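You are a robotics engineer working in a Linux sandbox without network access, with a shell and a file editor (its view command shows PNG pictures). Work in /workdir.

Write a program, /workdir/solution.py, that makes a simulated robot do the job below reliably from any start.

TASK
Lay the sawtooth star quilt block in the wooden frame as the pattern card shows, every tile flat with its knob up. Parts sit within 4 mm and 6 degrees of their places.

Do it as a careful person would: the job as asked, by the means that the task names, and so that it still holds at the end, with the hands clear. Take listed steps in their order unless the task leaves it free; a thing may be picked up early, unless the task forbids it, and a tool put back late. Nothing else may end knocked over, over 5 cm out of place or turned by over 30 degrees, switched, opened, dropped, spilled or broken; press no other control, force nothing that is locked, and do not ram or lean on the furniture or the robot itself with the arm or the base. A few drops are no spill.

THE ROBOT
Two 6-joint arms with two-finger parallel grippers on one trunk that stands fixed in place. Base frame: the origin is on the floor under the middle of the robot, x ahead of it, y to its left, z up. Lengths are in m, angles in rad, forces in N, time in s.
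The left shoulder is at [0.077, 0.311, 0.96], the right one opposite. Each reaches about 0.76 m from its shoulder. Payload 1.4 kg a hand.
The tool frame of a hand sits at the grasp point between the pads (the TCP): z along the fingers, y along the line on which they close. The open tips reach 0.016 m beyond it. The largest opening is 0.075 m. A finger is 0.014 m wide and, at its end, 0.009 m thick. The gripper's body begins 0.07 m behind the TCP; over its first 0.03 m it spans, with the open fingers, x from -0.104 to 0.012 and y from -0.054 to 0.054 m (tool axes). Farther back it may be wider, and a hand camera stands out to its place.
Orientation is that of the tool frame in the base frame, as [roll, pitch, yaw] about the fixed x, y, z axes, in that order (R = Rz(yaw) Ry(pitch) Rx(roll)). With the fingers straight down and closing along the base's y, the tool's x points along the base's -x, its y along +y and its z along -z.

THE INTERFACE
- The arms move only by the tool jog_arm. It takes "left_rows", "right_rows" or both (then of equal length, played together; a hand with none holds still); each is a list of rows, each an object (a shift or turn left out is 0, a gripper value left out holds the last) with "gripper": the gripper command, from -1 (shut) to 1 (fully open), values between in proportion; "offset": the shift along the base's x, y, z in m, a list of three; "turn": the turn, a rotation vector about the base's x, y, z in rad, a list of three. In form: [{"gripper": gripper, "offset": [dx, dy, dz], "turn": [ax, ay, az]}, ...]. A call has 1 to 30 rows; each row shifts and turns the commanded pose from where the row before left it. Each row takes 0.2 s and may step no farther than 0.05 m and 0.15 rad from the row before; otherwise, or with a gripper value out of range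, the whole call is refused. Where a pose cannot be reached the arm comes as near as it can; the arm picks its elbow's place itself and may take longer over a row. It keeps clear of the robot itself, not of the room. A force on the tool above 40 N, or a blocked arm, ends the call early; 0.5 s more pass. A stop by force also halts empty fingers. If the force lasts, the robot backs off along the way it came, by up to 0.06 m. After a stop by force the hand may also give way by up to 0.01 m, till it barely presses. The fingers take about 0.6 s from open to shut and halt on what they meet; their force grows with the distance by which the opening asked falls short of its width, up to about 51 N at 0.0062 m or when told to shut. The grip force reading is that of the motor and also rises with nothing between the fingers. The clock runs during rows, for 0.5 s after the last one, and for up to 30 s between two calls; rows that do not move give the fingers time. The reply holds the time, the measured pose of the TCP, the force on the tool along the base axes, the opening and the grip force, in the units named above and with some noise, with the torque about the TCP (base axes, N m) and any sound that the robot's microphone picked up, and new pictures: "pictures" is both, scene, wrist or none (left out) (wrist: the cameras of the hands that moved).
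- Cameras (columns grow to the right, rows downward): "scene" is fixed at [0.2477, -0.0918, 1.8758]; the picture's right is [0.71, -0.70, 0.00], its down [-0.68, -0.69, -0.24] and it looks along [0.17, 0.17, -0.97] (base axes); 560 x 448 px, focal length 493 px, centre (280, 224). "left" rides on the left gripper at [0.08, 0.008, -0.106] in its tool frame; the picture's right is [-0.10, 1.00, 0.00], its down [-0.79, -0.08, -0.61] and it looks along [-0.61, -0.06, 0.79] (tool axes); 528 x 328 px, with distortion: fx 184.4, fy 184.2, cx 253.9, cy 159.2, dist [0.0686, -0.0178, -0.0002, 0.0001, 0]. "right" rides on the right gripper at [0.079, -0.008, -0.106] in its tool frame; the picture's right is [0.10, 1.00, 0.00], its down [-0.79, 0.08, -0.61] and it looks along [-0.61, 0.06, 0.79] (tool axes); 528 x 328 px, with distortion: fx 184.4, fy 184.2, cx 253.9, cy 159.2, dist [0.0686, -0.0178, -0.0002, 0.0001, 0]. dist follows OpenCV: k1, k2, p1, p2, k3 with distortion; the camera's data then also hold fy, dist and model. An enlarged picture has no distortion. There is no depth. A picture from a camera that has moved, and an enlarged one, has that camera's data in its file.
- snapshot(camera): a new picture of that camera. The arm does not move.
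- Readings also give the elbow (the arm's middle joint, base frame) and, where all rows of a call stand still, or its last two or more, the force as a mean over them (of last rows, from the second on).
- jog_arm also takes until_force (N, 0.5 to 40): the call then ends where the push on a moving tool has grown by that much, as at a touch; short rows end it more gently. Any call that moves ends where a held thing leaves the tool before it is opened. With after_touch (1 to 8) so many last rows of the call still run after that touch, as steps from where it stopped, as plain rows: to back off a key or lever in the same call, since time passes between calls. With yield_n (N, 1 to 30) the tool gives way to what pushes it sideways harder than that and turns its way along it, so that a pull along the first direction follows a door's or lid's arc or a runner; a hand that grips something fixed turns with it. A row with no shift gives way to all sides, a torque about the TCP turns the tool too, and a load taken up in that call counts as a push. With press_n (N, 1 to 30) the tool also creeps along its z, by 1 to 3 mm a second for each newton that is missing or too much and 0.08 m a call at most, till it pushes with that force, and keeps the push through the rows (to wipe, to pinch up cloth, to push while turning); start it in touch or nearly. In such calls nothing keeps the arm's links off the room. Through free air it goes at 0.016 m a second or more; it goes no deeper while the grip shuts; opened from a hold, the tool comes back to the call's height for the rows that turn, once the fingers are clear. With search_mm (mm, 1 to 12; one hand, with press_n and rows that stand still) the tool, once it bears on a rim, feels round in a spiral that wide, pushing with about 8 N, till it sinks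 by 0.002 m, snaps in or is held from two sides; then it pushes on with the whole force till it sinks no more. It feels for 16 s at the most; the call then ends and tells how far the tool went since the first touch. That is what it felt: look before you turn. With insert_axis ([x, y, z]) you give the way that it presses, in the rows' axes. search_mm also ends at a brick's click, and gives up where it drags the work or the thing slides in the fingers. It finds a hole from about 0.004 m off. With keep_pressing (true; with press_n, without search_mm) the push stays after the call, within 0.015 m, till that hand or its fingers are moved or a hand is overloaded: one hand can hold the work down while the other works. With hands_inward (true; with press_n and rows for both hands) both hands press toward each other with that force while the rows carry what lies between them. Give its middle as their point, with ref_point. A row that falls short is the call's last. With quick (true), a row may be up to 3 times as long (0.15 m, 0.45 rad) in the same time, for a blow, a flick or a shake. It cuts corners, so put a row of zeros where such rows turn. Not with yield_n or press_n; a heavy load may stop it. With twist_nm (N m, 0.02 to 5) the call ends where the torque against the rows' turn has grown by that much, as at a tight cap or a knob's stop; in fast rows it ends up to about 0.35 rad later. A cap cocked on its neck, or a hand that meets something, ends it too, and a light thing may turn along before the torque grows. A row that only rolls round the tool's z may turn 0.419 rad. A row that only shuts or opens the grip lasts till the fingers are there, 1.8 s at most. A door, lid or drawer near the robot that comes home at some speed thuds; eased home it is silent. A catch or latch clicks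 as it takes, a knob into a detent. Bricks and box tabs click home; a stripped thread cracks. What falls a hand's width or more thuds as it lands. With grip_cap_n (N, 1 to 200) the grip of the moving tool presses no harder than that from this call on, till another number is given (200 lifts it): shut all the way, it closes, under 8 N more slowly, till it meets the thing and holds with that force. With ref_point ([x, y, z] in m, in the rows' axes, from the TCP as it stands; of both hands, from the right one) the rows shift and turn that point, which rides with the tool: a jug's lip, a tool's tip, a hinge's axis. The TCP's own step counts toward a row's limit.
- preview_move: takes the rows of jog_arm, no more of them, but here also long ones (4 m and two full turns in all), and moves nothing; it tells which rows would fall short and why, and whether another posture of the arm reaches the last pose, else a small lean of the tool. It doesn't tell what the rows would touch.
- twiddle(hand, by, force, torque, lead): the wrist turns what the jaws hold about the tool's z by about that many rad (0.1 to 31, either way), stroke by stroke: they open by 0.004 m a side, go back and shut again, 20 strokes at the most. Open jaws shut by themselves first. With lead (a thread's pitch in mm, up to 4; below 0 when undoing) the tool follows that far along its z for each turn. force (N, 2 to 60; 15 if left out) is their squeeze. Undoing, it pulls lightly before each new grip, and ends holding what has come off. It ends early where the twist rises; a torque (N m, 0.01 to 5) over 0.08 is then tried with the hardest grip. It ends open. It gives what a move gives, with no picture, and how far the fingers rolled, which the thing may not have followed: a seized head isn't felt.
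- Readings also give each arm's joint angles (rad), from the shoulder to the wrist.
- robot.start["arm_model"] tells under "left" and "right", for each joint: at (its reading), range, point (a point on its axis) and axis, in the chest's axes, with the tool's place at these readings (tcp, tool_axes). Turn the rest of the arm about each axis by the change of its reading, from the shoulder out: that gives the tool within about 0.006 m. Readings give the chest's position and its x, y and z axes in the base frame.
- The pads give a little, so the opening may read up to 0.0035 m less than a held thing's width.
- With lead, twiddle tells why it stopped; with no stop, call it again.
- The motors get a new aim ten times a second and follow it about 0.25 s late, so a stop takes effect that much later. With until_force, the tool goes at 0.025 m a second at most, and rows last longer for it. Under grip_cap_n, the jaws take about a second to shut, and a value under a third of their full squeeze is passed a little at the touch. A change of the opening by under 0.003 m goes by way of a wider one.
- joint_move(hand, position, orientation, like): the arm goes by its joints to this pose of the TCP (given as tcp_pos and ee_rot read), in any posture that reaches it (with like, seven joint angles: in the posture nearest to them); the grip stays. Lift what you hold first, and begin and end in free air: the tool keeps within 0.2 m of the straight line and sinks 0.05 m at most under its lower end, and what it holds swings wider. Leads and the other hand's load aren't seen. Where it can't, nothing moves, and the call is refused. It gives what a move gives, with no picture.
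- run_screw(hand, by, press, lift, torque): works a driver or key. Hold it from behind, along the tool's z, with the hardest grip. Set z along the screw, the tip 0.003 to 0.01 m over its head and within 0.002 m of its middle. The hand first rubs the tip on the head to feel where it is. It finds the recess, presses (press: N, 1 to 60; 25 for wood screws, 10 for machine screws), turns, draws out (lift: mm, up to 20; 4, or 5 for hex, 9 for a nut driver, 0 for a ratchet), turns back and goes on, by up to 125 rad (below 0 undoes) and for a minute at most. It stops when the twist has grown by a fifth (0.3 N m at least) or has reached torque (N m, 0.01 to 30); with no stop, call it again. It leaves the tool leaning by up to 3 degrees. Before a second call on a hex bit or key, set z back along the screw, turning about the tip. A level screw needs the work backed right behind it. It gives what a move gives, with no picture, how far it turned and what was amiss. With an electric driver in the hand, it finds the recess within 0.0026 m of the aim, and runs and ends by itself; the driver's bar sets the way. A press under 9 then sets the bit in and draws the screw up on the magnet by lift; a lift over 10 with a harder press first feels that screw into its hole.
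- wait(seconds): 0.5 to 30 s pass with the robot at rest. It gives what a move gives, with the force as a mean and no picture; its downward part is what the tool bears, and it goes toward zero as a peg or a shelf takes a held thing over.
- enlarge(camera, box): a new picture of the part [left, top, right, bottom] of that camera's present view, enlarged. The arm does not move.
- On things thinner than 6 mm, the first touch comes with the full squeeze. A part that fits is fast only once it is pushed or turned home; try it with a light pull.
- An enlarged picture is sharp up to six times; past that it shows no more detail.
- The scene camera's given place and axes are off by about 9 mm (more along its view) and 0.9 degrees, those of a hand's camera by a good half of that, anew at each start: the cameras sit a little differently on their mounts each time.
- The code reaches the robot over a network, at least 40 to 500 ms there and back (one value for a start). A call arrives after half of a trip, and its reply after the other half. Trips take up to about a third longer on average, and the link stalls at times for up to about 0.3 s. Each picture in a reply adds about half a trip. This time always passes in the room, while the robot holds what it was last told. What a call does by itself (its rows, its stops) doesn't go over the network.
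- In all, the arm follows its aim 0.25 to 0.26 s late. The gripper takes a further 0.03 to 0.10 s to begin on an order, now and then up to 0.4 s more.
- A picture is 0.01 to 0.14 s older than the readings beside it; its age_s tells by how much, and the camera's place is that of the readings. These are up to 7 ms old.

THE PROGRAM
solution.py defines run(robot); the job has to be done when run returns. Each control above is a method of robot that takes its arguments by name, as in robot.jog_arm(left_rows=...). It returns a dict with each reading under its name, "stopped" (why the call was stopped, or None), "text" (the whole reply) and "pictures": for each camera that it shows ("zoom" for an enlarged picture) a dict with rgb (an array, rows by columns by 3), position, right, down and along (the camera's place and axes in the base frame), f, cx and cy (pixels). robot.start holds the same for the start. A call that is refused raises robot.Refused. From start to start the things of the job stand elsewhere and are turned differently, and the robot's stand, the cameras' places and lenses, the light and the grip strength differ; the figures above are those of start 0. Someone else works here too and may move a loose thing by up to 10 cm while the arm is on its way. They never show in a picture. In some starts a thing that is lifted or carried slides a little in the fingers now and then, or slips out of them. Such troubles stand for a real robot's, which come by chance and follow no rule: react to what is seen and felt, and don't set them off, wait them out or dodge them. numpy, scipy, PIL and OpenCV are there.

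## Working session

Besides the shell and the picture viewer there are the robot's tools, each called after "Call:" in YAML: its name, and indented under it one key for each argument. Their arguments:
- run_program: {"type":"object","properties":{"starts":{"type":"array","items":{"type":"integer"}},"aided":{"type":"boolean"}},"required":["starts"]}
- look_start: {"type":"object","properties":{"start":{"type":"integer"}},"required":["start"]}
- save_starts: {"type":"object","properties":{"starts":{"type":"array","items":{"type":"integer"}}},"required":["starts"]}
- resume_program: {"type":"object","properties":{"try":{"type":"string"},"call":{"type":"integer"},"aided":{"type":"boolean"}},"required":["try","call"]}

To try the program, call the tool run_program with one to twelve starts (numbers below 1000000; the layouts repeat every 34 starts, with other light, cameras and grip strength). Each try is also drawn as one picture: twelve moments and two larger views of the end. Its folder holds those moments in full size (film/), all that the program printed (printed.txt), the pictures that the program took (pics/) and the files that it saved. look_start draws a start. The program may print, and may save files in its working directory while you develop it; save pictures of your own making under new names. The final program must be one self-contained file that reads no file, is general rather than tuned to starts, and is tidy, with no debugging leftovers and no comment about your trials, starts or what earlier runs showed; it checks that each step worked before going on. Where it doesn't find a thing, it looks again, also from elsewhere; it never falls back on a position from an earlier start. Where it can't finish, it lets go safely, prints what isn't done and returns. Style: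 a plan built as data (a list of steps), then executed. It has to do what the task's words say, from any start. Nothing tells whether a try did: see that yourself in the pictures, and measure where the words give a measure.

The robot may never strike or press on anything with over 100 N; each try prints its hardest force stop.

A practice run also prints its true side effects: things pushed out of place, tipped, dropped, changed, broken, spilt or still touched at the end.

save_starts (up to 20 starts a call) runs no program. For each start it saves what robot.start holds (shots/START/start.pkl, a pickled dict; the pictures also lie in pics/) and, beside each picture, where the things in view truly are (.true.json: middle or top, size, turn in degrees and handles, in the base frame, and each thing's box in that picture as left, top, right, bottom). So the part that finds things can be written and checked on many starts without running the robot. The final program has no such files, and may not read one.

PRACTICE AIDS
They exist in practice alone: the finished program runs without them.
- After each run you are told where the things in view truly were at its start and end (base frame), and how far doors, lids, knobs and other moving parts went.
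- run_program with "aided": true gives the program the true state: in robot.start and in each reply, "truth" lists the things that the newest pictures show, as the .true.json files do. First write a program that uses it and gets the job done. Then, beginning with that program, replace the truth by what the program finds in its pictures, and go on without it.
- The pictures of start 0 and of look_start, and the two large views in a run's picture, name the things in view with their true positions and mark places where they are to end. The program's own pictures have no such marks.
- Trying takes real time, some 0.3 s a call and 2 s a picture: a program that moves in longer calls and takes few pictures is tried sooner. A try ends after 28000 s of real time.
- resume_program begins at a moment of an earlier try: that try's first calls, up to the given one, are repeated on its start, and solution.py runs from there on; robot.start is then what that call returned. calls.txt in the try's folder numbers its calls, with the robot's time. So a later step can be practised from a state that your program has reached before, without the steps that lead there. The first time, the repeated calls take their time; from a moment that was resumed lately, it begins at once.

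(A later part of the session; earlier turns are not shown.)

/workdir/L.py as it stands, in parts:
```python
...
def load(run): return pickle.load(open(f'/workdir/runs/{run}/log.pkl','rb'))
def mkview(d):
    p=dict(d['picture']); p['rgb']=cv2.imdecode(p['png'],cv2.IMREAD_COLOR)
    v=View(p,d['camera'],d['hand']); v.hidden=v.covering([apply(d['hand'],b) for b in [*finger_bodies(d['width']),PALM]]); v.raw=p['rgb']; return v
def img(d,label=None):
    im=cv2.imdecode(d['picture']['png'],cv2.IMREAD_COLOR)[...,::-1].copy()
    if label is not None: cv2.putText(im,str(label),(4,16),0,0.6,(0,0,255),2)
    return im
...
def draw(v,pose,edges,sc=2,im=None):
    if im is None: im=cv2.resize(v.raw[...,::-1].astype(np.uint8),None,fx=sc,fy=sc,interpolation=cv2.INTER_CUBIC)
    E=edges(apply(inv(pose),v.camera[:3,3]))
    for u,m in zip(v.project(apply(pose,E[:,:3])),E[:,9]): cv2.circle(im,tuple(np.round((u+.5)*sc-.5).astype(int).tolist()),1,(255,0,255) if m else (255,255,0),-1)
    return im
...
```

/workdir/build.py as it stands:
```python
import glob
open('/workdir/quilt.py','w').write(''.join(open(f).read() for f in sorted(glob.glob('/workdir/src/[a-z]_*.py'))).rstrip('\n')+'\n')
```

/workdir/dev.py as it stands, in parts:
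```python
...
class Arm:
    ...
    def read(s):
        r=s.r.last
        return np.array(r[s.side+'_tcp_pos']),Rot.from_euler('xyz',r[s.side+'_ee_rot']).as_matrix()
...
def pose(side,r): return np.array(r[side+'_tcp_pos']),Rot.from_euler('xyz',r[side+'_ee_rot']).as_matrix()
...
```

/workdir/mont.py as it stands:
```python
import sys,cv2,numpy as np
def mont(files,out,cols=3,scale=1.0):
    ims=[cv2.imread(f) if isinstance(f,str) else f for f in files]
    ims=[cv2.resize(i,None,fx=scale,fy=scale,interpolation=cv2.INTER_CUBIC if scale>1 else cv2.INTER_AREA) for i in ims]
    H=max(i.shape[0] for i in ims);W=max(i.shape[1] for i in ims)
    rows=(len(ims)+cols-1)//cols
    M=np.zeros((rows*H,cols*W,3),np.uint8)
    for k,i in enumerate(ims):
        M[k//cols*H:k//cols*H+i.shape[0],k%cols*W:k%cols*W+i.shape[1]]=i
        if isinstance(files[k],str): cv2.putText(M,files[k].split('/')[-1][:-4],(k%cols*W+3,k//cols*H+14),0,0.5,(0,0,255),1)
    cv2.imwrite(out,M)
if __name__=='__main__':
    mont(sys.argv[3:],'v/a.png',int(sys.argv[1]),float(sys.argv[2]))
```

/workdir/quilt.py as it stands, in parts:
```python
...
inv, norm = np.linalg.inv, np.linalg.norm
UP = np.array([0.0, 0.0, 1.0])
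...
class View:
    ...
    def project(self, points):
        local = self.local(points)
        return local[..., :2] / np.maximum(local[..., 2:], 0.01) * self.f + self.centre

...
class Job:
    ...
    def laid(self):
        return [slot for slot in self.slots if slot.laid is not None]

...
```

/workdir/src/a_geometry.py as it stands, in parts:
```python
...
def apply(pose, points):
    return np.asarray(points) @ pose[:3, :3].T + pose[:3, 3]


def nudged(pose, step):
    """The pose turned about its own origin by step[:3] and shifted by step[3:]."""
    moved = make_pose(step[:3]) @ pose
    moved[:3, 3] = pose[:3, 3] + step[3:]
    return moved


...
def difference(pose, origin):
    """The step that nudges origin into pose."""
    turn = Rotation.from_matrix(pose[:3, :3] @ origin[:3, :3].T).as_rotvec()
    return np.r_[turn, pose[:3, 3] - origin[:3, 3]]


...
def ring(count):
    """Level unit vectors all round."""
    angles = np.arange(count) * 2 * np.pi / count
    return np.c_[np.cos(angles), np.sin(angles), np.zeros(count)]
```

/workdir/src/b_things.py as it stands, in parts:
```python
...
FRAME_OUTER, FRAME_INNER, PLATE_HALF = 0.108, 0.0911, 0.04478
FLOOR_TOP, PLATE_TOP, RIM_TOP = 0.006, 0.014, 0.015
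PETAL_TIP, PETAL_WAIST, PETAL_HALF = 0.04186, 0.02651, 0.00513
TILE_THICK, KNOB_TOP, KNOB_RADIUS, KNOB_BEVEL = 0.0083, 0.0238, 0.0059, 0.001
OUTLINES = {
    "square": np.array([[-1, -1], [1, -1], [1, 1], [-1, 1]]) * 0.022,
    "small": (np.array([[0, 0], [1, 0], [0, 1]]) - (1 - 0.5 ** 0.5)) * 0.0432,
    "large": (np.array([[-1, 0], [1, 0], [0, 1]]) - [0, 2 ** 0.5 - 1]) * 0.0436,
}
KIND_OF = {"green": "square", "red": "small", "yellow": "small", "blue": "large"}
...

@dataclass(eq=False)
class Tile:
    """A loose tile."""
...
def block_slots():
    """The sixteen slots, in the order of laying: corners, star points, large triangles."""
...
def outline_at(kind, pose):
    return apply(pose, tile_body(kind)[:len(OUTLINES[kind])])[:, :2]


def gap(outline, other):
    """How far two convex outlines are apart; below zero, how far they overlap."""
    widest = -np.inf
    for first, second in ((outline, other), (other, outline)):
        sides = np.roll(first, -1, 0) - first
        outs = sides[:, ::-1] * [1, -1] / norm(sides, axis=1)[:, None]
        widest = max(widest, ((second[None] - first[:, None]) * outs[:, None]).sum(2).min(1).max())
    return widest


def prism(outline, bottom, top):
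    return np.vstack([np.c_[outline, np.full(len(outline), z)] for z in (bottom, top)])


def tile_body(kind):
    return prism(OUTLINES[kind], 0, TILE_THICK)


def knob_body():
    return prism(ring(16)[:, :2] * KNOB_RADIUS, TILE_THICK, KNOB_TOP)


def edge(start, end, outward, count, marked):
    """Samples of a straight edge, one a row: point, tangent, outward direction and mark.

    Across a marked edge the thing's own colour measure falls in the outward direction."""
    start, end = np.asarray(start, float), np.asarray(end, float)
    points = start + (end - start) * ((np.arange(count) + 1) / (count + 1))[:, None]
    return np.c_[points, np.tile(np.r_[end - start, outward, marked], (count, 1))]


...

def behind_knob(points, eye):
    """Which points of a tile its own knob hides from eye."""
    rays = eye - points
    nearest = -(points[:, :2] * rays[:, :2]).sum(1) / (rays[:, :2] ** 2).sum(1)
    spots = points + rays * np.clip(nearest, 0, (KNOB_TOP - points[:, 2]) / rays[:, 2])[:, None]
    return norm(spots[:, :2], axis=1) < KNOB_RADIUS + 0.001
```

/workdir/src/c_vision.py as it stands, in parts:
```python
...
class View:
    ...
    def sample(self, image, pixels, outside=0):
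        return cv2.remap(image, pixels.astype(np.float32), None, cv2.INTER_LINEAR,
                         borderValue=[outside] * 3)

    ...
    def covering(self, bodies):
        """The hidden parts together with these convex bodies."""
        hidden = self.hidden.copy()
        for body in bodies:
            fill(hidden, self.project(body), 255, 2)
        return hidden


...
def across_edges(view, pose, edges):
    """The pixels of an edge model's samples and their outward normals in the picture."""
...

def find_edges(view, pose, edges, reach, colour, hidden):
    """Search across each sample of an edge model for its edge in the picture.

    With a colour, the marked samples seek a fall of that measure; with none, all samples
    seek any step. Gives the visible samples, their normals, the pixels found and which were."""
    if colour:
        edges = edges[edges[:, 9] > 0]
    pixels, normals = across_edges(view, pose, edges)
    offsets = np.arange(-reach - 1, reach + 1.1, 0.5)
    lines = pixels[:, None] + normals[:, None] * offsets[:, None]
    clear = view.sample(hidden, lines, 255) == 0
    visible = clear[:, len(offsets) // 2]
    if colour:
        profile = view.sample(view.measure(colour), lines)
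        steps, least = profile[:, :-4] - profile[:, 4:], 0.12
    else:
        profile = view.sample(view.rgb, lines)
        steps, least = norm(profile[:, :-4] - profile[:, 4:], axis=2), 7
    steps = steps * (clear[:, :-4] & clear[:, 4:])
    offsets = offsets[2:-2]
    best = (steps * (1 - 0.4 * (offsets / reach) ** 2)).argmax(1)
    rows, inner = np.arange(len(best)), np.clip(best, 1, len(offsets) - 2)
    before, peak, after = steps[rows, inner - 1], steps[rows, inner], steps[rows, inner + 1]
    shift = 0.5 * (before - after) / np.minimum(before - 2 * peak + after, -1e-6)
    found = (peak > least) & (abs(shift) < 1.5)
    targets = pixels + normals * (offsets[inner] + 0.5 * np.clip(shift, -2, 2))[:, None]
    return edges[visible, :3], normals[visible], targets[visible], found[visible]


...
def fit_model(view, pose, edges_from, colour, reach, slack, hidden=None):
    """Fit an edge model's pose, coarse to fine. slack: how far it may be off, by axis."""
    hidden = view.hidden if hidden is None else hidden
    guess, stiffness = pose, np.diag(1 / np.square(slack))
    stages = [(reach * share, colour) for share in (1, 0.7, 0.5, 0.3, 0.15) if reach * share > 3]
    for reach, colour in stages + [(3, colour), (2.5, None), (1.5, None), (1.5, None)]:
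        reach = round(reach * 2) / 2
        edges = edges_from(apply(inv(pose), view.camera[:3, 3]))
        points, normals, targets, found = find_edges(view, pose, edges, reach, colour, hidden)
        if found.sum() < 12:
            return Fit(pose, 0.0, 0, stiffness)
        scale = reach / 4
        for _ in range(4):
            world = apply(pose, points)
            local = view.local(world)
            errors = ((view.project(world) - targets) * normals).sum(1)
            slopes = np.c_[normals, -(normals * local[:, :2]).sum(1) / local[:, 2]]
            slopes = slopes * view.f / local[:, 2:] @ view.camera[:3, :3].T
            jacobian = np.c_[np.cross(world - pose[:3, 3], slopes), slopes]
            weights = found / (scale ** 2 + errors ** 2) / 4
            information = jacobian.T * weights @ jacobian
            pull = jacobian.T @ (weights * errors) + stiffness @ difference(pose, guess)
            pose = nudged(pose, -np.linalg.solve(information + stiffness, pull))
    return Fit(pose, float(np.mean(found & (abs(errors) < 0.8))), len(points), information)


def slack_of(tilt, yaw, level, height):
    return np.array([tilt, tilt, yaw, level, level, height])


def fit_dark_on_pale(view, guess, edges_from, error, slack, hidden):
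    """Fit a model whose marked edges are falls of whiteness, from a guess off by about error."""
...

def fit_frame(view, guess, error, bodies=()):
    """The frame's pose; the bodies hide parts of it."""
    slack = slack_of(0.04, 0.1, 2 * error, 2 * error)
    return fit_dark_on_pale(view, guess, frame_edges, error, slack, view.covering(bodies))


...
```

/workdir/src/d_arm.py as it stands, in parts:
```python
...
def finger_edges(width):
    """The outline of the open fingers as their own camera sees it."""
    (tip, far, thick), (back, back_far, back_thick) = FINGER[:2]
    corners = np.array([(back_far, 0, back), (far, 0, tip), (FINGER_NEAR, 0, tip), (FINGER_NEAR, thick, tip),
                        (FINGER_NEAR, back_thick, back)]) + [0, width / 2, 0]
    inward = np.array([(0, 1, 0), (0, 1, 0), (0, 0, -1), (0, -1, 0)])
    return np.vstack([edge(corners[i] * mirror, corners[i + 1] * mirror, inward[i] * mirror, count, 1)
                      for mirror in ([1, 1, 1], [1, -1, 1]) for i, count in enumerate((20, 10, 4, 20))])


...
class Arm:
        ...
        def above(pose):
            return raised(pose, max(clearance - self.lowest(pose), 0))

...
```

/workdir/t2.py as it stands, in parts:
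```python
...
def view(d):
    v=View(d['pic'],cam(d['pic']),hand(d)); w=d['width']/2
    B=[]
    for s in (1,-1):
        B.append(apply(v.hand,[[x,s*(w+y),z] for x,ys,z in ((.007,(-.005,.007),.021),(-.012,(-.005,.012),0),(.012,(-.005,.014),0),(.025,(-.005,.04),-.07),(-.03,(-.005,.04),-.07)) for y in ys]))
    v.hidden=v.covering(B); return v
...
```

View /workdir/start0/pics/000_scene.png

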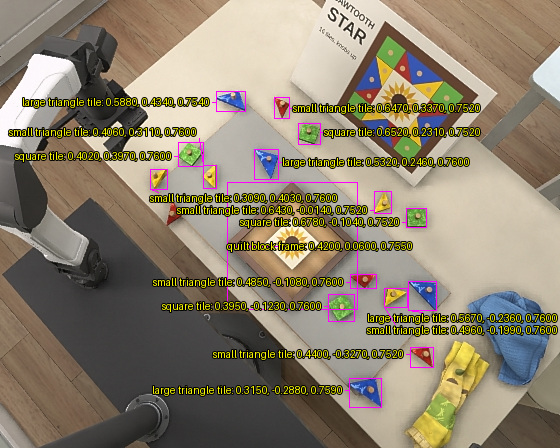

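View /workdir/v/a.png

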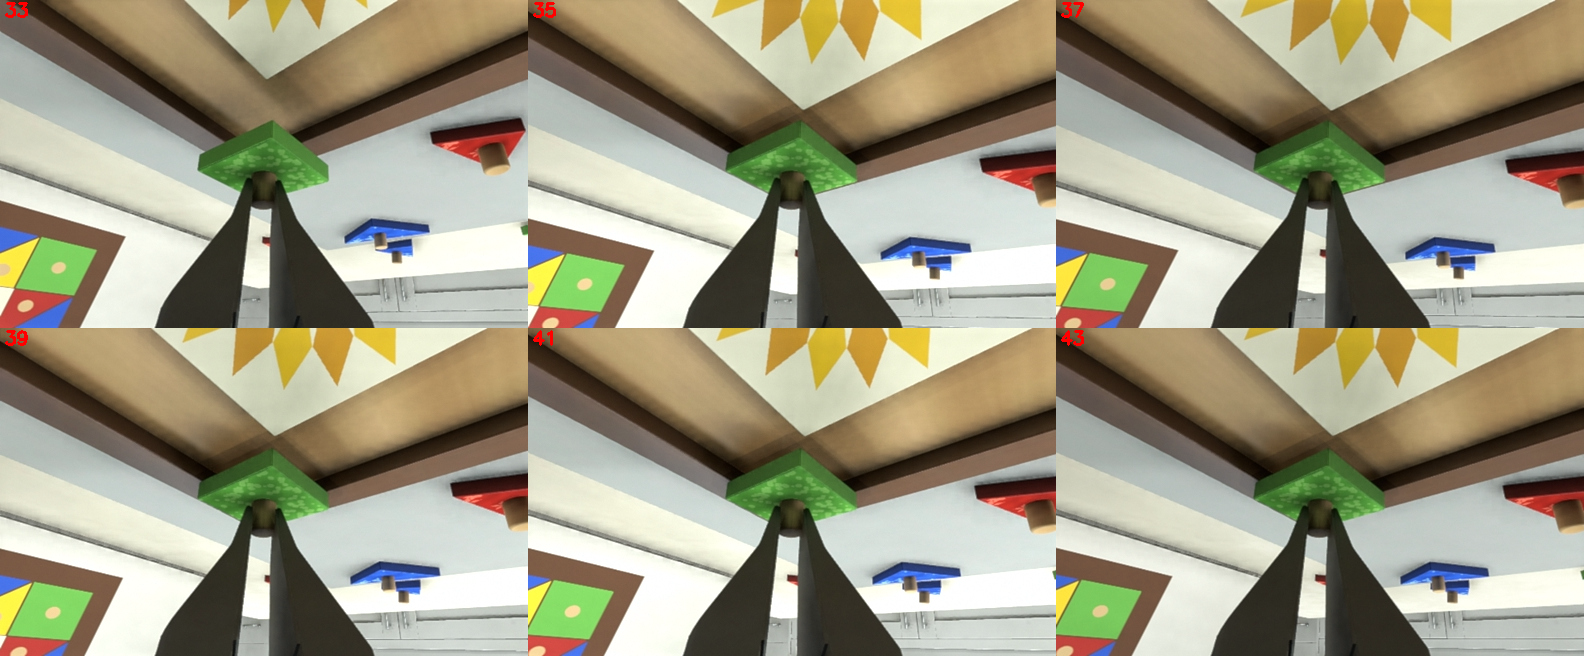

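```bash
cd /workdir; python3 build.py; for s in 0 3 5 7 9; do echo start $s; grep " frame " runs/009_start$s/dbg.txt | awk '{ if ($4<0.78) printf "%s:%s ", $2,$4 } END {print NR}'; done; cat t12.py
```

```text
start 0
v42:0.733 v43:0.778 v44:0.743 v45:0.746 v46:0.759 v47:0.722 v48:0.756 v49:0.756 v50:0.710 v51:0.777 v56:0.722 v57:0.680 v58:0.771 v59:0.521 v60:0.622 v61:0.591 v62:0.636 v63:0.608 v64:0.676 v65:0.625 v66:0.632 v67:0.601 v68:0.605 v69:0.538 v71:0.630 v72:0.577 v74:0.593 v75:0.596 v78:0.697 v79:0.718 v80:0.712 v81:0.696 v82:0.734 v83:0.729 v84:0.714 v85:0.777 v86:0.754 v87:0.710 v88:0.717 v89:0.671 v90:0.576 v92:0.597 v93:0.714 v94:0.611 v95:0.595 v96:0.649 v98:0.636 v99:0.579 v101:0.649 v102:0.606 v103:0.614 v104:0.560 v105:0.757 v106:0.553 v107:0.761 v108:0.645 v109:0.565 v111:0.640 v112:0.597 v114:0.599 v115:0.773 v116:0.779 v117:0.557 v118:0.645 v120:0.742 v180:0.774 v185:0.769 v186:0.738 v187:0.748 v188:0.713 v189:0.725 v190:0.714 v191:0.753 v262:0.749 v263:0.741 v265:0.668 v267:0.778 v269:0.669 v270:0.765 v271:0.765 v272:0.754 v274:0.750 v276:0.703 v277:0.763 v279:0.765 v280:0.764 v282:0.650 v283:0.742 v284:0.777 v285:0.766 v288:0.755 v290:0.643 v291:0.751 v296:0.743 v297:0.717 v298:0.725 v299:0.675 v300:0.728 v301:0.721 v302:0.712 v303:0.717 v304:0.703 v305:0.740 v306:0.727 v307:0.717 v308:0.730 v309:0.714 v310:0.721 v311:0.728 v313:0.743 v314:0.751 v315:0.705 v316:0.710 v317:0.746 v318:0.693 v319:0.697 v320:0.706 v321:0.730 v322:0.710 v323:0.721 v324:0.694 v325:0.721 v326:0.713 v327:0.693 v328:0.695 243
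start 3
v35:0.779 v46:0.741 v47:0.681 v48:0.638 v49:0.678 v50:0.707 v54:0.776 v55:0.771 v56:0.732 v57:0.707 v59:0.760 v60:0.738 v61:0.770 v75:0.729 v76:0.700 v77:0.713 v78:0.715 v79:0.677 v93:0.758 v94:0.755 v95:0.765 v115:0.759 v116:0.723 v117:0.757 v118:0.727 v119:0.629 v120:0.742 v121:0.753 v122:0.715 v123:0.633 v124:0.741 v125:0.701 v126:0.736 v127:0.724 v128:0.742 v130:0.753 v131:0.747 v132:0.761 v133:0.720 v134:0.676 v135:0.655 v140:0.734 v141:0.714 v142:0.699 v143:0.726 v144:0.714 v145:0.688 v279:0.771 187
start 5
v47:0.604 v50:0.678 107
start 7
v69:0.699 v70:0.615 v71:0.705 v72:0.689 v73:0.742 v74:0.754 v79:0.777 v96:0.736 v97:0.740 v98:0.726 v99:0.713 v100:0.716 v101:0.720 v102:0.744 v103:0.759 v104:0.726 v105:0.730 v106:0.696 v157:0.766 v158:0.772 v160:0.777 v161:0.771 v163:0.776 v167:0.773 v169:0.764 v181:0.769 v190:0.722 v191:0.675 v192:0.651 v193:0.592 v194:0.737 v195:0.754 v196:0.701 v197:0.704 v198:0.708 v199:0.600 v200:0.735 v201:0.655 v202:0.772 v203:0.761 v204:0.674 v205:0.729 v206:0.745 v208:0.732 v209:0.749 v210:0.694 v211:0.741 v212:0.606 v213:0.720 v214:0.732 v215:0.671 v216:0.667 v217:0.622 v218:0.741 v219:0.729 v220:0.670 v221:0.746 v222:0.742 v223:0.723 v224:0.724 192
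start 9
v76:0.756 v77:0.736 v78:0.769 v83:0.766 161
from L import *
import sys
ims=[]
for a in sys.argv[1:]:
    run,i=a.split(':'); d=load(run)['views'][int(i)]; v=mkview(d)
    f=fit_frame(v,d['frame'],0.007)
    im=draw(v,f.pose,frame_edges,1.5)
    cv2.putText(im,f'{a} {f.support:.2f}',(4,16),0,0.6,(0,0,255),2); ims.append(im)
mont(ims,'v/a.png',2,1)
```

```bash
cd /workdir; cat > t20.py <<'E'
from L import *
import sys
ims=[];logs={}
for a in sys.argv[3:]:
    run,i=a.split(':'); run=run if '_' in run else '009_start'+run
    if run not in logs: logs[run]=load(run)
    ims.append(cv2.resize(img(logs[run]['views'][int(i)],a),None,fx=float(sys.argv[2]),fy=float(sys.argv[2]),interpolation=cv2.INTER_CUBIC))
mont(ims,'v/a.png',int(sys.argv[1]),1)
E
python3 t20.py 2 1.5 0:63 0:310 3:119 7:212 5:47 7:70
```

```text
(no output)
```

View /workdir/v/a.png

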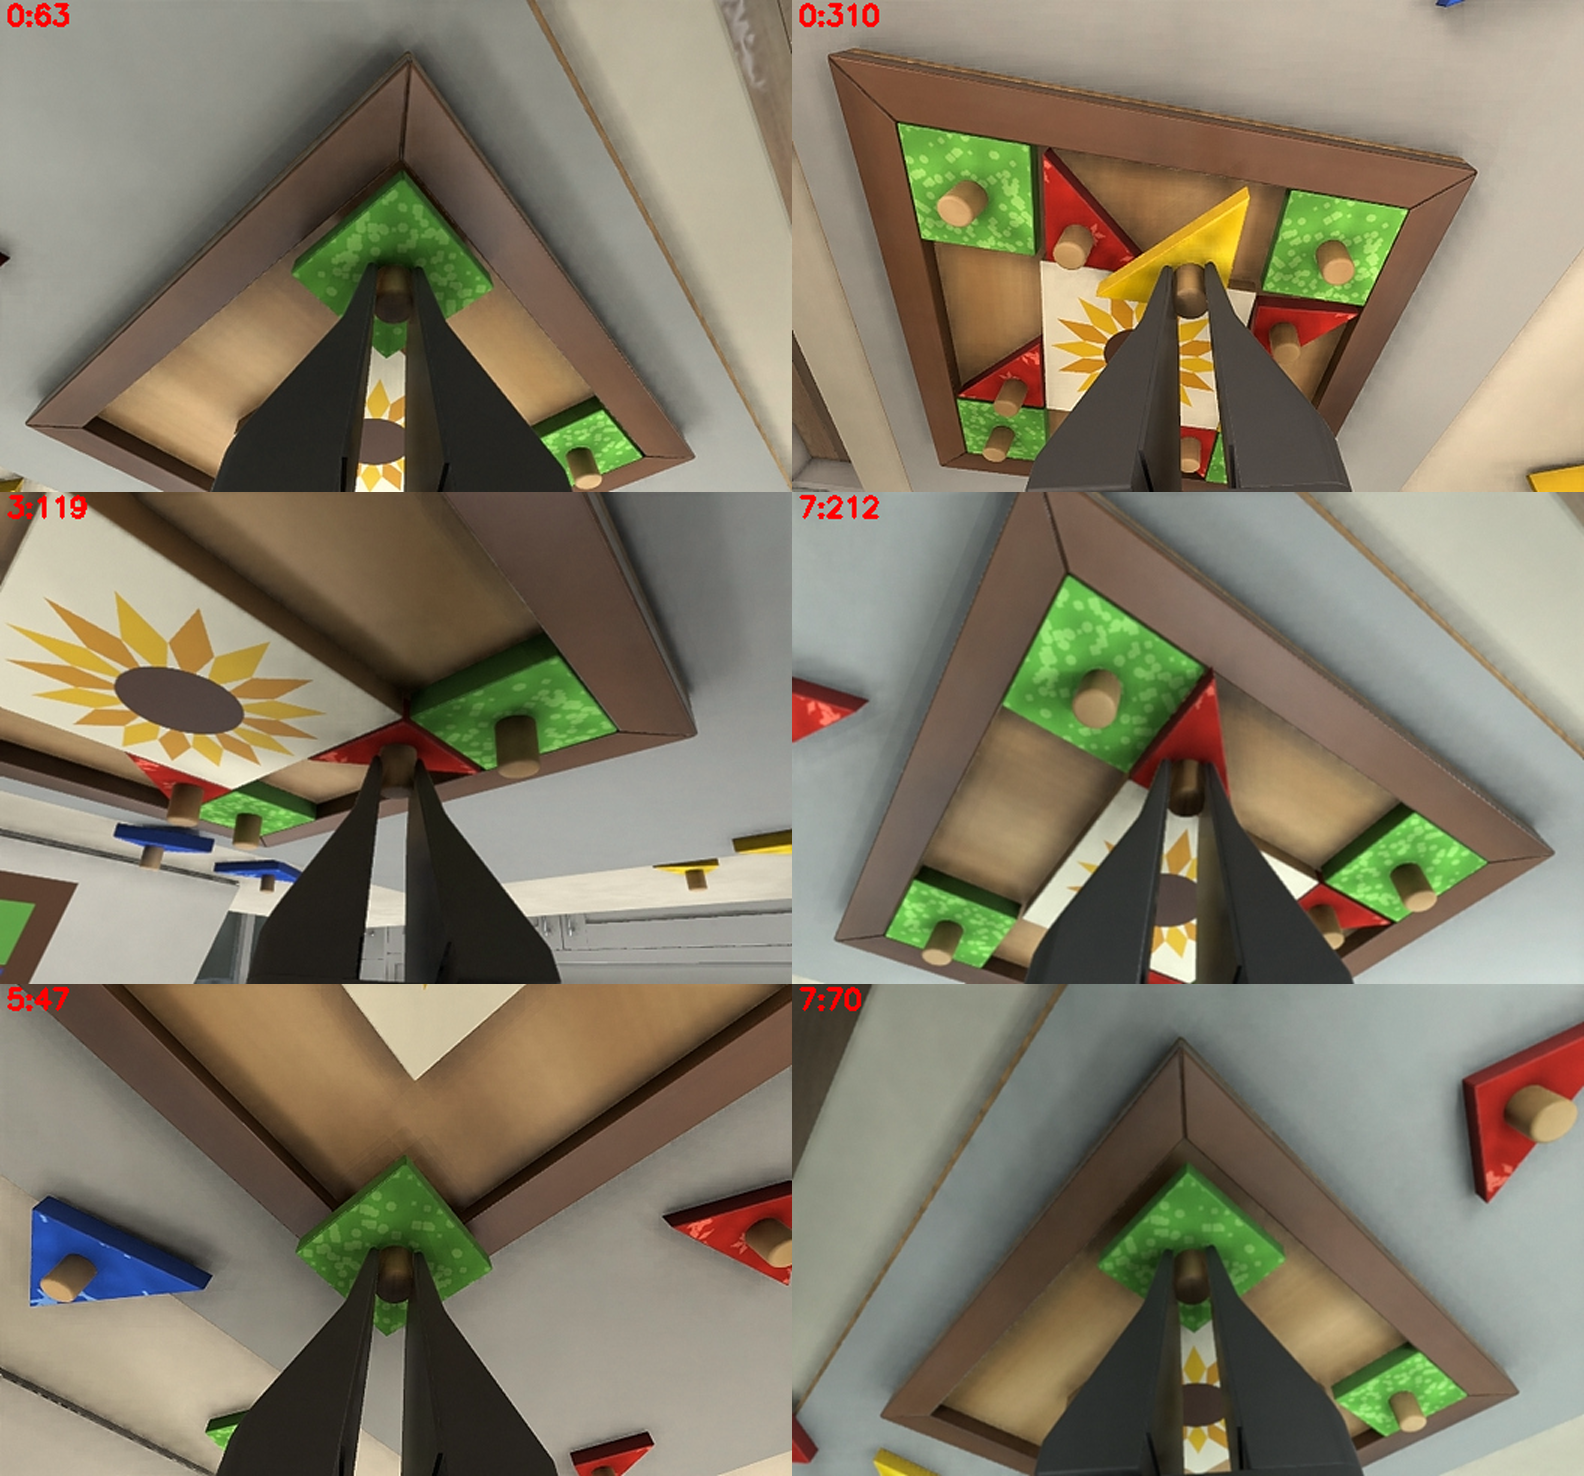

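```bash
cd /workdir; cp -r src src_ctx3; python3 - <<'E'
import re
p='src/b_things.py'; s=open(p).read()
a=s.index('def edge(start'); b=s.index('def behind_knob')
new='''# What a picture shows across an edge, going outward: any step, a darkening, or the end of a colour.
STEP, DARKER, COLOUR_ENDS = 0, 1, 2


def edge(start, end, outward, count, mark):
    """Samples of a straight edge, one a row: point, tangent, outward direction and mark."""
    start, end = np.asarray(start, float), np.asarray(end, float)
    points = start + (end - start) * ((np.arange(count) + 1) / (count + 1))[:, None]
    return np.c_[points, np.tile(np.r_[end - start, outward, mark], (count, 1))]


def sides_of(outline):
    """A convex outline's corners, its sides and their outward normals."""
    corners = np.c_[outline, np.zeros(len(outline))]
    sides = np.roll(corners, -1, 0) - corners
    return corners, sides, np.cross(sides, UP) / norm(sides, axis=1)[:, None]


def outside(outline, points):
    """How far points lie outside a convex outline, seen from above."""
    corners, _, outs = sides_of(outline)
    return ((points[:, None] - corners) * outs).sum(2).max(1)


def frame_edges(eye, laid=()):
    """The frame's edges that can be seen from eye; its colour is white. laid: the outlines of its tiles."""
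    rows = []
    for out in ring(4):
        along = np.cross(UP, out)

        def side(half, z, outward, count, mark):
            middle = out * half + UP * z
            return edge(middle - along * half, middle + along * half, outward, count, mark)

        inner = side(FRAME_INNER, RIM_TOP, -out, 36, DARKER if eye @ out < FRAME_INNER - 0.015 else STEP)
        for outline in laid:
            inner[outside(outline, inner[:, :3]) < 0.004, 9] = DARKER
        outer = side(FRAME_OUTER, 0 if eye @ out > FRAME_OUTER else RIM_TOP, -out, 36, COLOUR_ENDS)
        rows += [side(PLATE_HALF, PLATE_TOP, out, 24, COLOUR_ENDS), inner, outer]
    for out in ring(16):
        for across in (np.cross(UP, out), np.cross(out, UP)):
            waist = out * PETAL_WAIST + across * PETAL_HALF + UP * PLATE_TOP
            rows.append(edge(waist, out * PETAL_TIP + UP * PLATE_TOP, -across, 3, COLOUR_ENDS))
    return np.vstack(rows)


def tile_edges(kind, eye, sunk=False):
    """A tile's edges that can be seen from eye.

    Of a tile that is sunk in the frame only the top and the knob count; its sides are in shadow."""
    corners, sides, outs = sides_of(OUTLINES[kind])
    facing = ((eye - corners) * outs).sum(1) / norm(eye)
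    top, rows = UP * TILE_THICK, []
    for i, (corner, side, out) in enumerate(zip(corners, sides, outs)):
        count, seen = round(norm(side) / 0.0022), facing[i] > 0
        if not seen:
            rows.append(edge(corner + top, corner + side + top, out, count, COLOUR_ENDS))
        elif sunk or facing[i] > 0.12:
            rows.append(edge(corner + top, corner + side + top, out, count, DARKER if sunk else STEP))
        if seen and not sunk:
            rows.append(edge(corner, corner + side, -UP, count, COLOUR_ENDS))
        if seen != (facing[i - 1] > 0) and not sunk:
            rows.append(edge(corner, corner + top, -side if seen else sides[i - 1], 3, COLOUR_ENDS))
    rows = np.vstack(rows)
    toward = np.r_[eye[:2], 0] / norm(eye[:2])
    knob = []
    for across in (np.cross(UP, toward), np.cross(toward, UP)):
        foot = across * KNOB_RADIUS
        knob.append(edge(foot + top, foot + UP * (KNOB_TOP - KNOB_BEVEL), -across, 7, STEP))
    for out in ring(20):
        point, along = out * KNOB_RADIUS, np.cross(UP, out) * 1e-4
        point = point + (top if out @ toward > 0 else UP * (KNOB_TOP - KNOB_BEVEL))
        knob.append(edge(point - along, point + along, -out, 1, STEP))
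    knob = np.vstack(knob)
    behind = knob[:, :3] + (knob[:, :3] - eye) * ((knob[:, 2:3] - TILE_THICK) / (eye[2] - knob[:, 2:3]))
    knob[outside(OUTLINES[kind], behind) < -0.001, 9] = COLOUR_ENDS
    return np.vstack([rows[~behind_knob(rows[:, :3], eye)], knob])


'''
s=s[:a]+new+s[b:]
a=s.index('def gap('); b=s.index('def prism')
s=s[:a]+'''def gap(outline, other):
    """How far two convex outlines are apart; below zero, how far they overlap."""
    widest = -np.inf
    for first, second in ((outline, other), (other, outline)):
        sides = np.roll(first, -1, 0) - first
        outs = sides[:, ::-1] * [1, -1] / norm(sides, axis=1)[:, None]
        widest = max(widest, ((second[None] - first[:, None]) * outs[:, None]).sum(2).min(1).max())
    return widest


'''+s[b:]
open(p,'w').write(s)

p='src/c_vision.py'; s=open(p).read()
a=s.index('def find_edges'); b=s.index('@dataclass\nclass Fit')
s=s[:a]+'''def find_edges(view, pose, edges, reach, colour, hidden, fine):
    """Search across each sample of an edge model for the kind of edge that its mark names.

    A fine search ends on the steepest step of the picture itself, which no threshold shifts.
    Gives the visible samples, their normals, the pixels found and which were found."""
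    pixels, normals = across_edges(view, pose, edges)
    offsets = np.arange(-reach - 1.5, reach + 1.6, 0.5)
    lines = pixels[:, None] + normals[:, None] * offsets[:, None]
    clear = view.sample(hidden, lines, 255) == 0
    visible = clear[:, len(offsets) // 2]
    rgb, measure = view.sample(view.rgb, lines), view.sample(view.measure(colour), lines)
    steps = norm(rgb[:, :-4] - rgb[:, 4:], axis=2) / 60
    signs = np.stack([steps, (rgb[:, :-4].max(2) - rgb[:, 4:].max(2)) / 60, measure[:, :-4] - measure[:, 4:]])
    rows = np.arange(len(edges))
    signs = signs[edges[:, 9].astype(int), rows] * (clear[:, :-4] & clear[:, 4:])
    sharp = steps if fine else signs
    before, peak, after = sharp[:, :-2], sharp[:, 1:-1], sharp[:, 2:]
    offsets, signs = offsets[3:-3], signs[:, 1:-1]
    scores = signs * (signs > 0.12) * (peak >= before) * (peak > after) * (1 - 0.4 * (offsets / reach) ** 2)
    best = scores.argmax(1)
    shifts = 0.25 * (before - after) / np.minimum(before - 2 * peak + after, -1e-6)
    found = scores[rows, best] > 0
    targets = pixels + normals * (found * (offsets[best] + shifts[rows, best]))[:, None]
    return edges[visible, :3], normals[visible], targets[visible], found[visible]


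'''+s[b:]
s=s.replace('''    stages = [(reach * share, colour) for share in (1, 0.7, 0.5, 0.3, 0.15) if reach * share > 3]
    for reach, colour in stages + [(3, colour), (2.5, None), (1.5, None), (1.5, None)]:
        reach = round(reach * 2) / 2
        edges = edges_from(apply(inv(pose), view.camera[:3, 3]))
        points, normals, targets, found = find_edges(view, pose, edges, reach, colour, hidden)
''','''    stages = [(reach * share, COLOUR_ENDS) for share in (1, 0.7, 0.5, 0.3, 0.15) if reach * share > 3.5]
    for reach, least in stages + [(3.5, DARKER), (2.5, STEP), (1.5, STEP), (1.5, STEP)]:
        reach = round(reach * 2) / 2
        edges = edges_from(apply(inv(pose), view.camera[:3, 3]))
        edges = edges[edges[:, 9] >= least]
        points, normals, targets, found = find_edges(view, pose, edges, reach, colour, hidden, least == STEP)
''')
s=s.replace("    edges = edges[edges[:, 9] > 0]\n    pixels, outward","    edges = edges[edges[:, 9] == COLOUR_ENDS]\n    pixels, outward")
s=s.replace('''def fit_frame(view, guess, error, bodies=()):
    """The frame's pose; the bodies hide parts of it."""
    slack = slack_of(0.04, 0.1, 2 * error, 2 * error)
    return fit_dark_on_pale(view, guess, frame_edges, error, slack, view.covering(bodies))''','''def fit_frame(view, guess, error, bodies=(), laid=()):
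    """The frame's pose; the bodies hide parts of it."""
    slack = slack_of(3 * error, 0.1, 2 * error, 2 * error)
    return fit_dark_on_pale(view, guess, lambda eye: frame_edges(eye, laid), error, slack, view.covering(bodies))''')
open(p,'w').write(s)
p='src/d_arm.py'; s=open(p).read()
s=s.replace("inward[i] * mirror, count, 1)","inward[i] * mirror, count, COLOUR_ENDS)")
open(p,'w').write(s)
E
python3 build.py
sed -i 's/(255,0,255) if m else (255,255,0)/[(255,255,0),(0,255,0),(255,0,255)][int(m)]/' L.py
cat > R.py <<'E'
"""replay helper: per view context parsed from dbg.txt"""
from L import *
import re
def context(run):
    log=load(run); V=log['views']; slots=block_slots(); ctx={}; laid=[]; slot=None; colour=None
    for l in open(f'/workdir/runs/{run}/dbg.txt'):
        w=l.split()
        if len(w)<3 or not w[1].startswith('v'): continue
        i=int(w[1][1:]); nums=lambda s:[float(x) for x in re.findall(r'-?\d+\.?\d*',s)]
        if w[2]=='choose':
            colour=w[3]; xy=np.array(nums(l.split(colour)[1])[:2])/1000
            slot=min(slots,key=lambda s:norm(s.pose[:2,3]-xy)); slot.colour=colour
        c=ctx.setdefault(i,dict(kinds=[],laid=list(laid),slot=slot,colour=colour,lines=[])) if w[2] not in('choose','destination') else None
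        if c is not None: c['kinds'].append(w[2]); c['lines'].append(l.rstrip())
        if w[2]=='laid':
            n=np.array(nums(l.split('laid')[1]))/1000
            slot.laid=nudged(slot.pose,np.r_[0,0,n[0],n[1],n[2],0]); laid.append(slot)
    return V,ctx
E
cat > t21.py <<'E'
from R import *
import sys,time
for run in sys.argv[1:]:
    V,ctx=context(run); out=[]; t0=time.process_time()
    for i,c in ctx.items():
        if 'frame' not in c['kinds'] or c['slot'] is None: continue
        d=V[i]; v=mkview(d); g=d['frame']
        bodies=[apply(g@s.laid,knob_body()) for s in c['laid']]
        if d['grip'] is not None: bodies.append(apply(d['hand']@d['grip'],tile_body(KIND_OF[c['colour']])))
        f=fit_frame(v,g,0.007,bodies,[outline_at(s.kind,s.laid) for s in c['laid']])
        old=float([l for l in c['lines'] if ' frame ' in l][0].split()[3])
        out.append((i,old,f.support,f.samples,f.pose,f.information))
    pickle.dump(out,open(f'ff_{run}.pkl','wb'))
    o=np.array([x[1:3] for x in out]); print(run,len(o),'old',np.percentile(o[:,0],[0,5,25,50]),'new',np.percentile(o[:,1],[0,5,25,50]),'t',(time.process_time()-t0)/len(o))
    print(' '.join(f'{x[0]}:{x[2]:.2f}' for x in out if x[2]<0.75))
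E
(python3 t21.py 009_start0 009_start5 009_start9 > o1.txt & python3 t21.py 009_start3 009_start7 > o2.txt; wait); cat o1.txt o2.txt
```

```text
009_start0 234 old [0.52 0.6  0.71 0.77] new [0.41 0.54 0.68 0.79] t 0.4996551757564103
42:0.74 44:0.72 45:0.73 46:0.72 47:0.68 48:0.70 49:0.70 50:0.67 55:0.69 56:0.47 57:0.59 58:0.65 59:0.60 60:0.69 61:0.61 62:0.65 63:0.58 64:0.68 65:0.53 66:0.41 67:0.57 68:0.60 69:0.55 70:0.72 71:0.58 72:0.58 73:0.69 74:0.54 75:0.71 78:0.58 79:0.52 80:0.52 81:0.56 82:0.54 83:0.58 84:0.56 85:0.57 86:0.58 87:0.57 88:0.60 89:0.70 90:0.56 91:0.74 92:0.53 93:0.71 94:0.44 95:0.58 96:0.63 98:0.53 99:0.61 100:0.72 101:0.63 102:0.58 103:0.45 104:0.52 105:0.72 106:0.62 107:0.70 108:0.62 109:0.52 111:0.57 112:0.56 113:0.74 114:0.59 115:0.68 116:0.66 117:0.49 118:0.72 119:0.75 120:0.66 203:0.68 204:0.68 205:0.67 206:0.70 207:0.64 208:0.73 212:0.66 213:0.67 214:0.63 215:0.65 216:0.61 217:0.65 218:0.60 219:0.72 276:0.75 280:0.75
009_start5 99 old [0.6  0.83 0.88 0.89] new [0.46 0.88 0.92 0.93] t 0.4144229809393939
47:0.46 50:0.51
009_start9 153 old [0.74 0.82 0.88 0.96] new [0.67 0.73 0.87 0.96] t 0.46927438392156856
46:0.73 68:0.73 76:0.67 77:0.70 78:0.69 79:0.67 80:0.69 81:0.72 82:0.70 83:0.72
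009_start3 179 old [0.63 0.7  0.77 0.85] new [0.62 0.68 0.77 0.82] t 0.5470976575977653
48:0.64 49:0.71 54:0.68 55:0.66 56:0.62 57:0.69 58:0.68 59:0.68 60:0.67 61:0.73 75:0.72 76:0.74 77:0.73 79:0.72 116:0.74 118:0.68 119:0.64 122:0.66 123:0.66 124:0.68 125:0.70 126:0.72 127:0.69 128:0.71 131:0.75 132:0.75 133:0.72 134:0.67 135:0.67 141:0.73 142:0.73 143:0.73 144:0.71 145:0.72 277:0.73 279:0.73
009_start7 184 old [0.59 0.67 0.75 0.87] new [0.54 0.64 0.7  0.83] t 0.507184611722826
69:0.70 70:0.66 71:0.54 72:0.60 73:0.61 74:0.65 95:0.71 96:0.66 97:0.67 98:0.66 99:0.69 100:0.65 101:0.66 102:0.65 103:0.65 104:0.66 105:0.66 106:0.65 107:0.74 169:0.72 185:0.75 190:0.70 191:0.68 192:0.67 193:0.62 194:0.70 196:0.71 197:0.68 198:0.64 199:0.61 200:0.66 201:0.66 202:0.64 203:0.67 204:0.66 205:0.71 206:0.67 208:0.69 209:0.67 210:0.64 211:0.64 212:0.63 213:0.69 214:0.67 215:0.64 216:0.63 217:0.69 218:0.66 219:0.67 220:0.68 221:0.65 222:0.62 223:0.67 224:0.74
```

```bash
cd /workdir; cat > t22.py <<'E'
from R import *
import sys
ims=[];C={}
for a in sys.argv[1:]:
    run,i=a.split(':'); run=run if '_' in run else '009_start'+run; i=int(i)
    if run not in C: C[run]=context(run)
    V,ctx=C[run]; c=ctx[i]; d=V[i]; v=mkview(d); g=d['frame']
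    bodies=[apply(g@s.laid,knob_body()) for s in c['laid']]
    if d['grip'] is not None: bodies.append(apply(d['hand']@d['grip'],tile_body(KIND_OF[c['colour']])))
    laid=[outline_at(s.kind,s.laid) for s in c['laid']]
    f=fit_frame(v,g,0.007,bodies,laid)
    E=frame_edges(apply(inv(f.pose),v.camera[:3,3]),laid)
    P,N,T,F=find_edges(v,f.pose,E,4,'white',v.covering(bodies),True)
    sc=3; im=cv2.resize(v.raw[...,::-1].astype(np.uint8),None,fx=sc,fy=sc,interpolation=cv2.INTER_CUBIC)
    pt=lambda u:tuple(np.round((u+.5)*sc-.5).astype(int).tolist())
    U=v.project(apply(f.pose,P))
    for u,t,ok in zip(U,T,F):
        if ok: cv2.line(im,pt(u),pt(u+(t-u)*8),(0,255,255),1)
        cv2.circle(im,pt(u),1,(255,0,255) if ok else (0,0,255),-1 if ok else 2)
    cv2.putText(im,f'{a} {f.support:.2f} {1000*difference(f.pose,g)}',(4,20),0,0.7,(0,0,255),2); ims.append(im)
mont(ims,'v/a.png',1,1)
E
python3 t22.py 0:66 7:199
```

```text
(no output)
```

View /workdir/v/a.png

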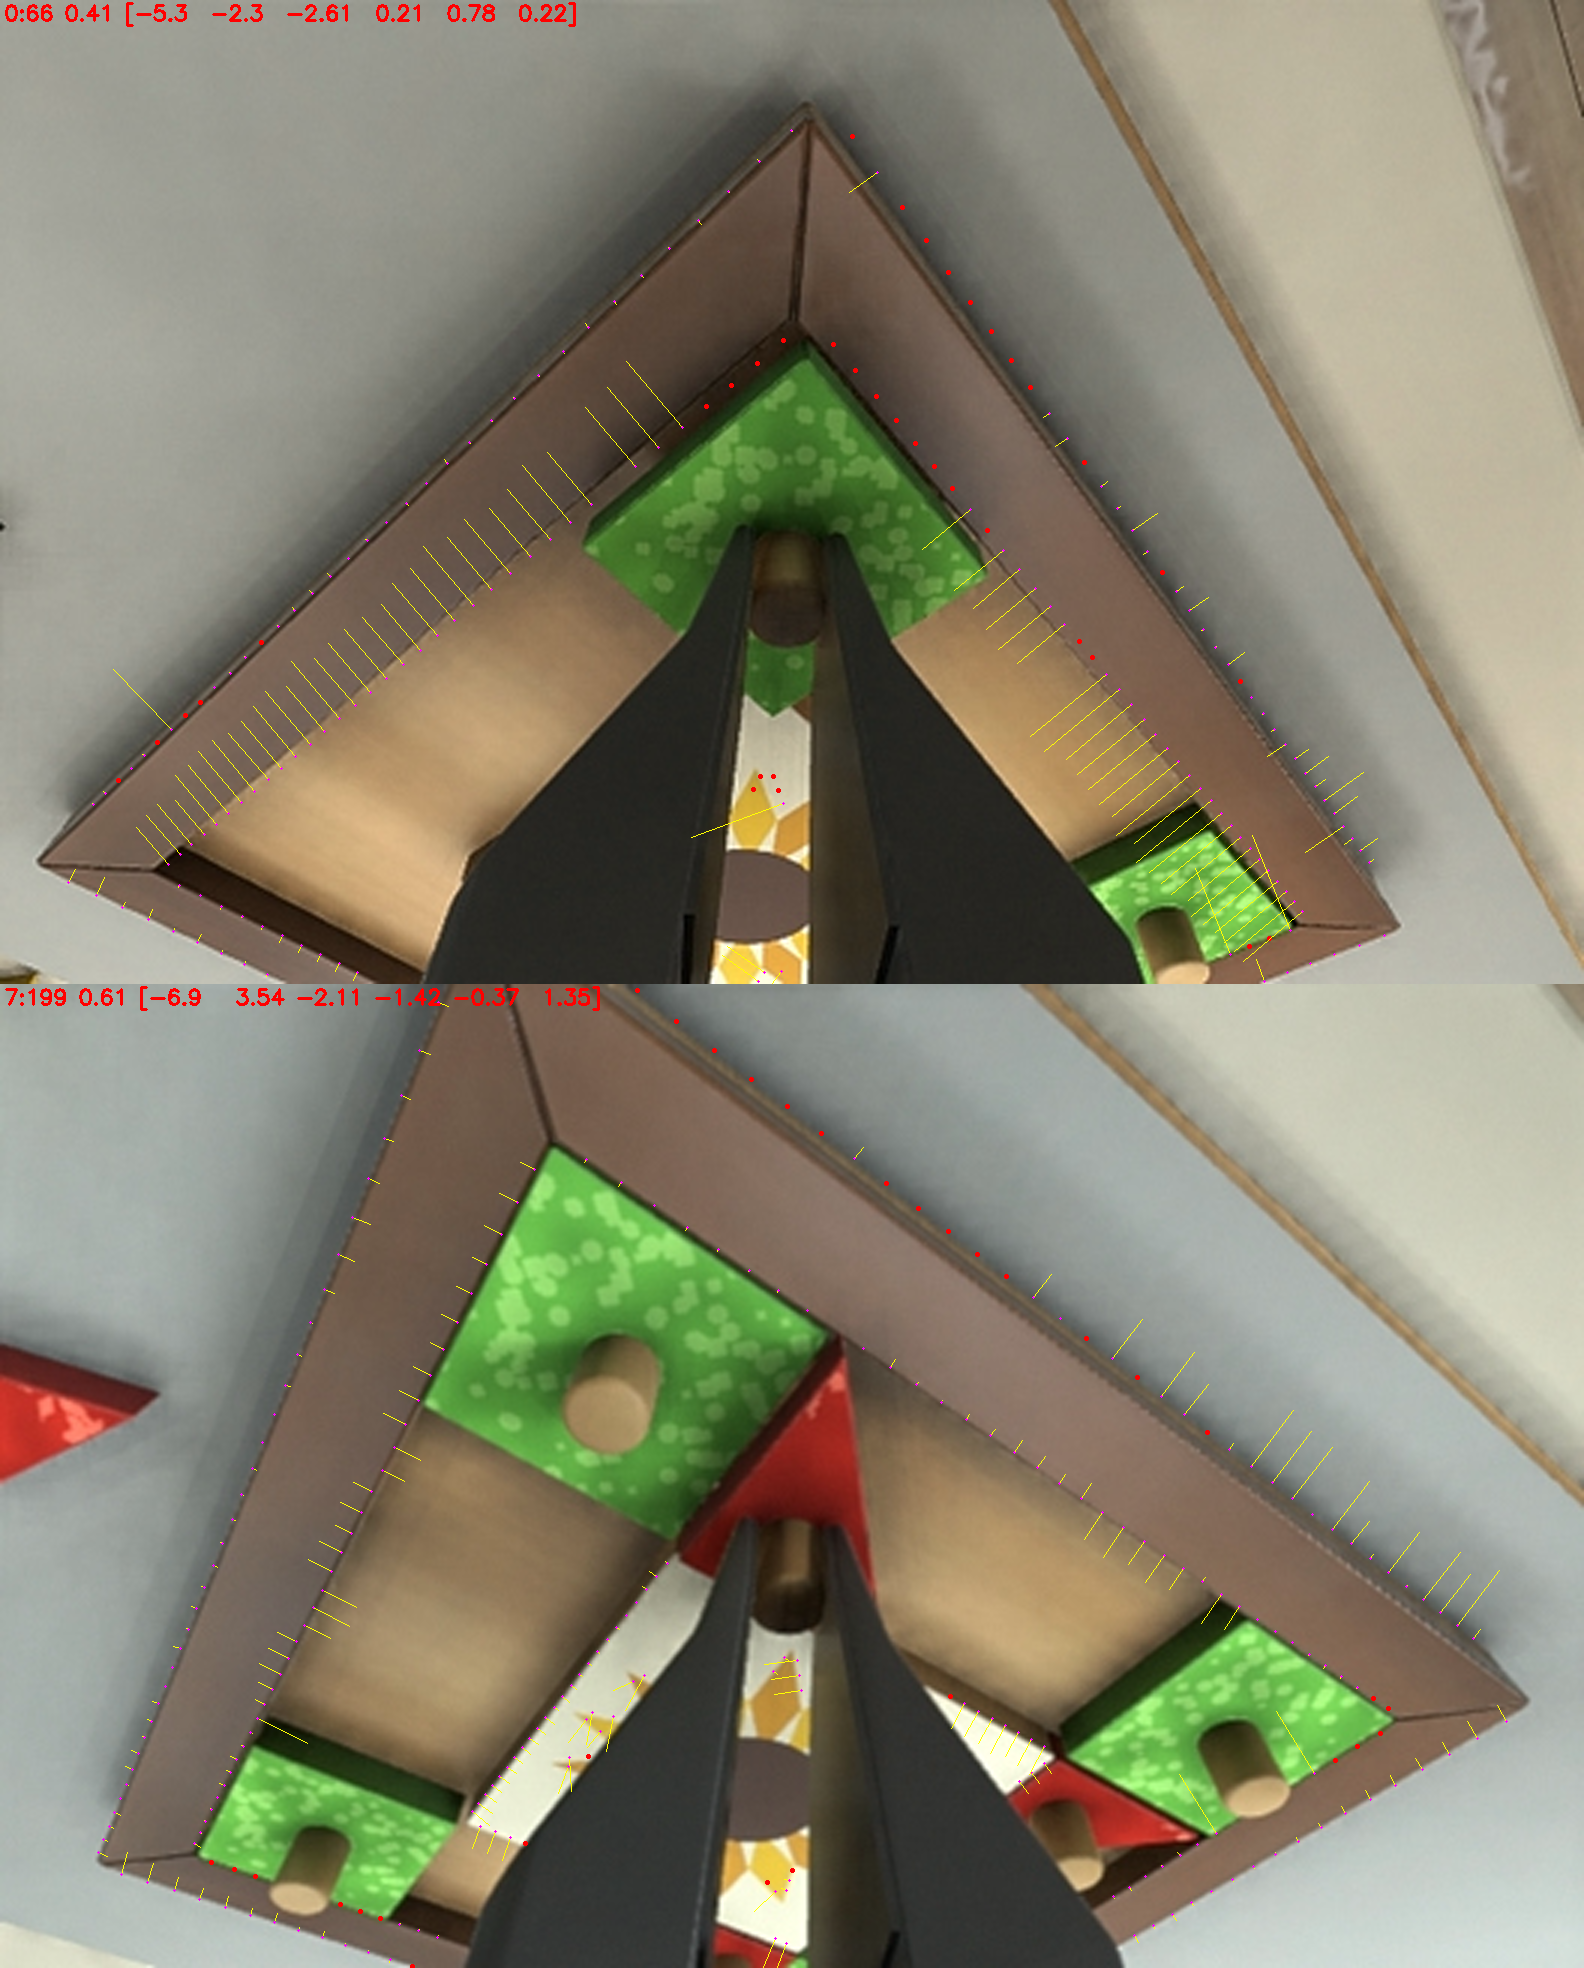

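```bash
cd /workdir; cat > t23.py <<'E'
from R import *
import sys
ims=[];C={}
for a in sys.argv[1:]:
    run,i=a.split(':'); run=run if '_' in run else '009_start'+run; i=int(i)
    if run not in C: C[run]=load(run)['views']
    v=mkview(C[run][i]); r,g,b=np.moveaxis(v.rgb,-1,0)
    m=(r-2*g+b)/(r+g+b+30)
    ims.append(cv2.cvtColor(np.clip(128+m*1200,0,255).astype(np.uint8),cv2.COLOR_GRAY2BGR))
mont(ims,'v/a.png',3,1)
E
python3 t23.py 0:66 7:199 3:119 5:47 9:79 0:310 7:70 3:56 9:2
```

```text
(no output)
```

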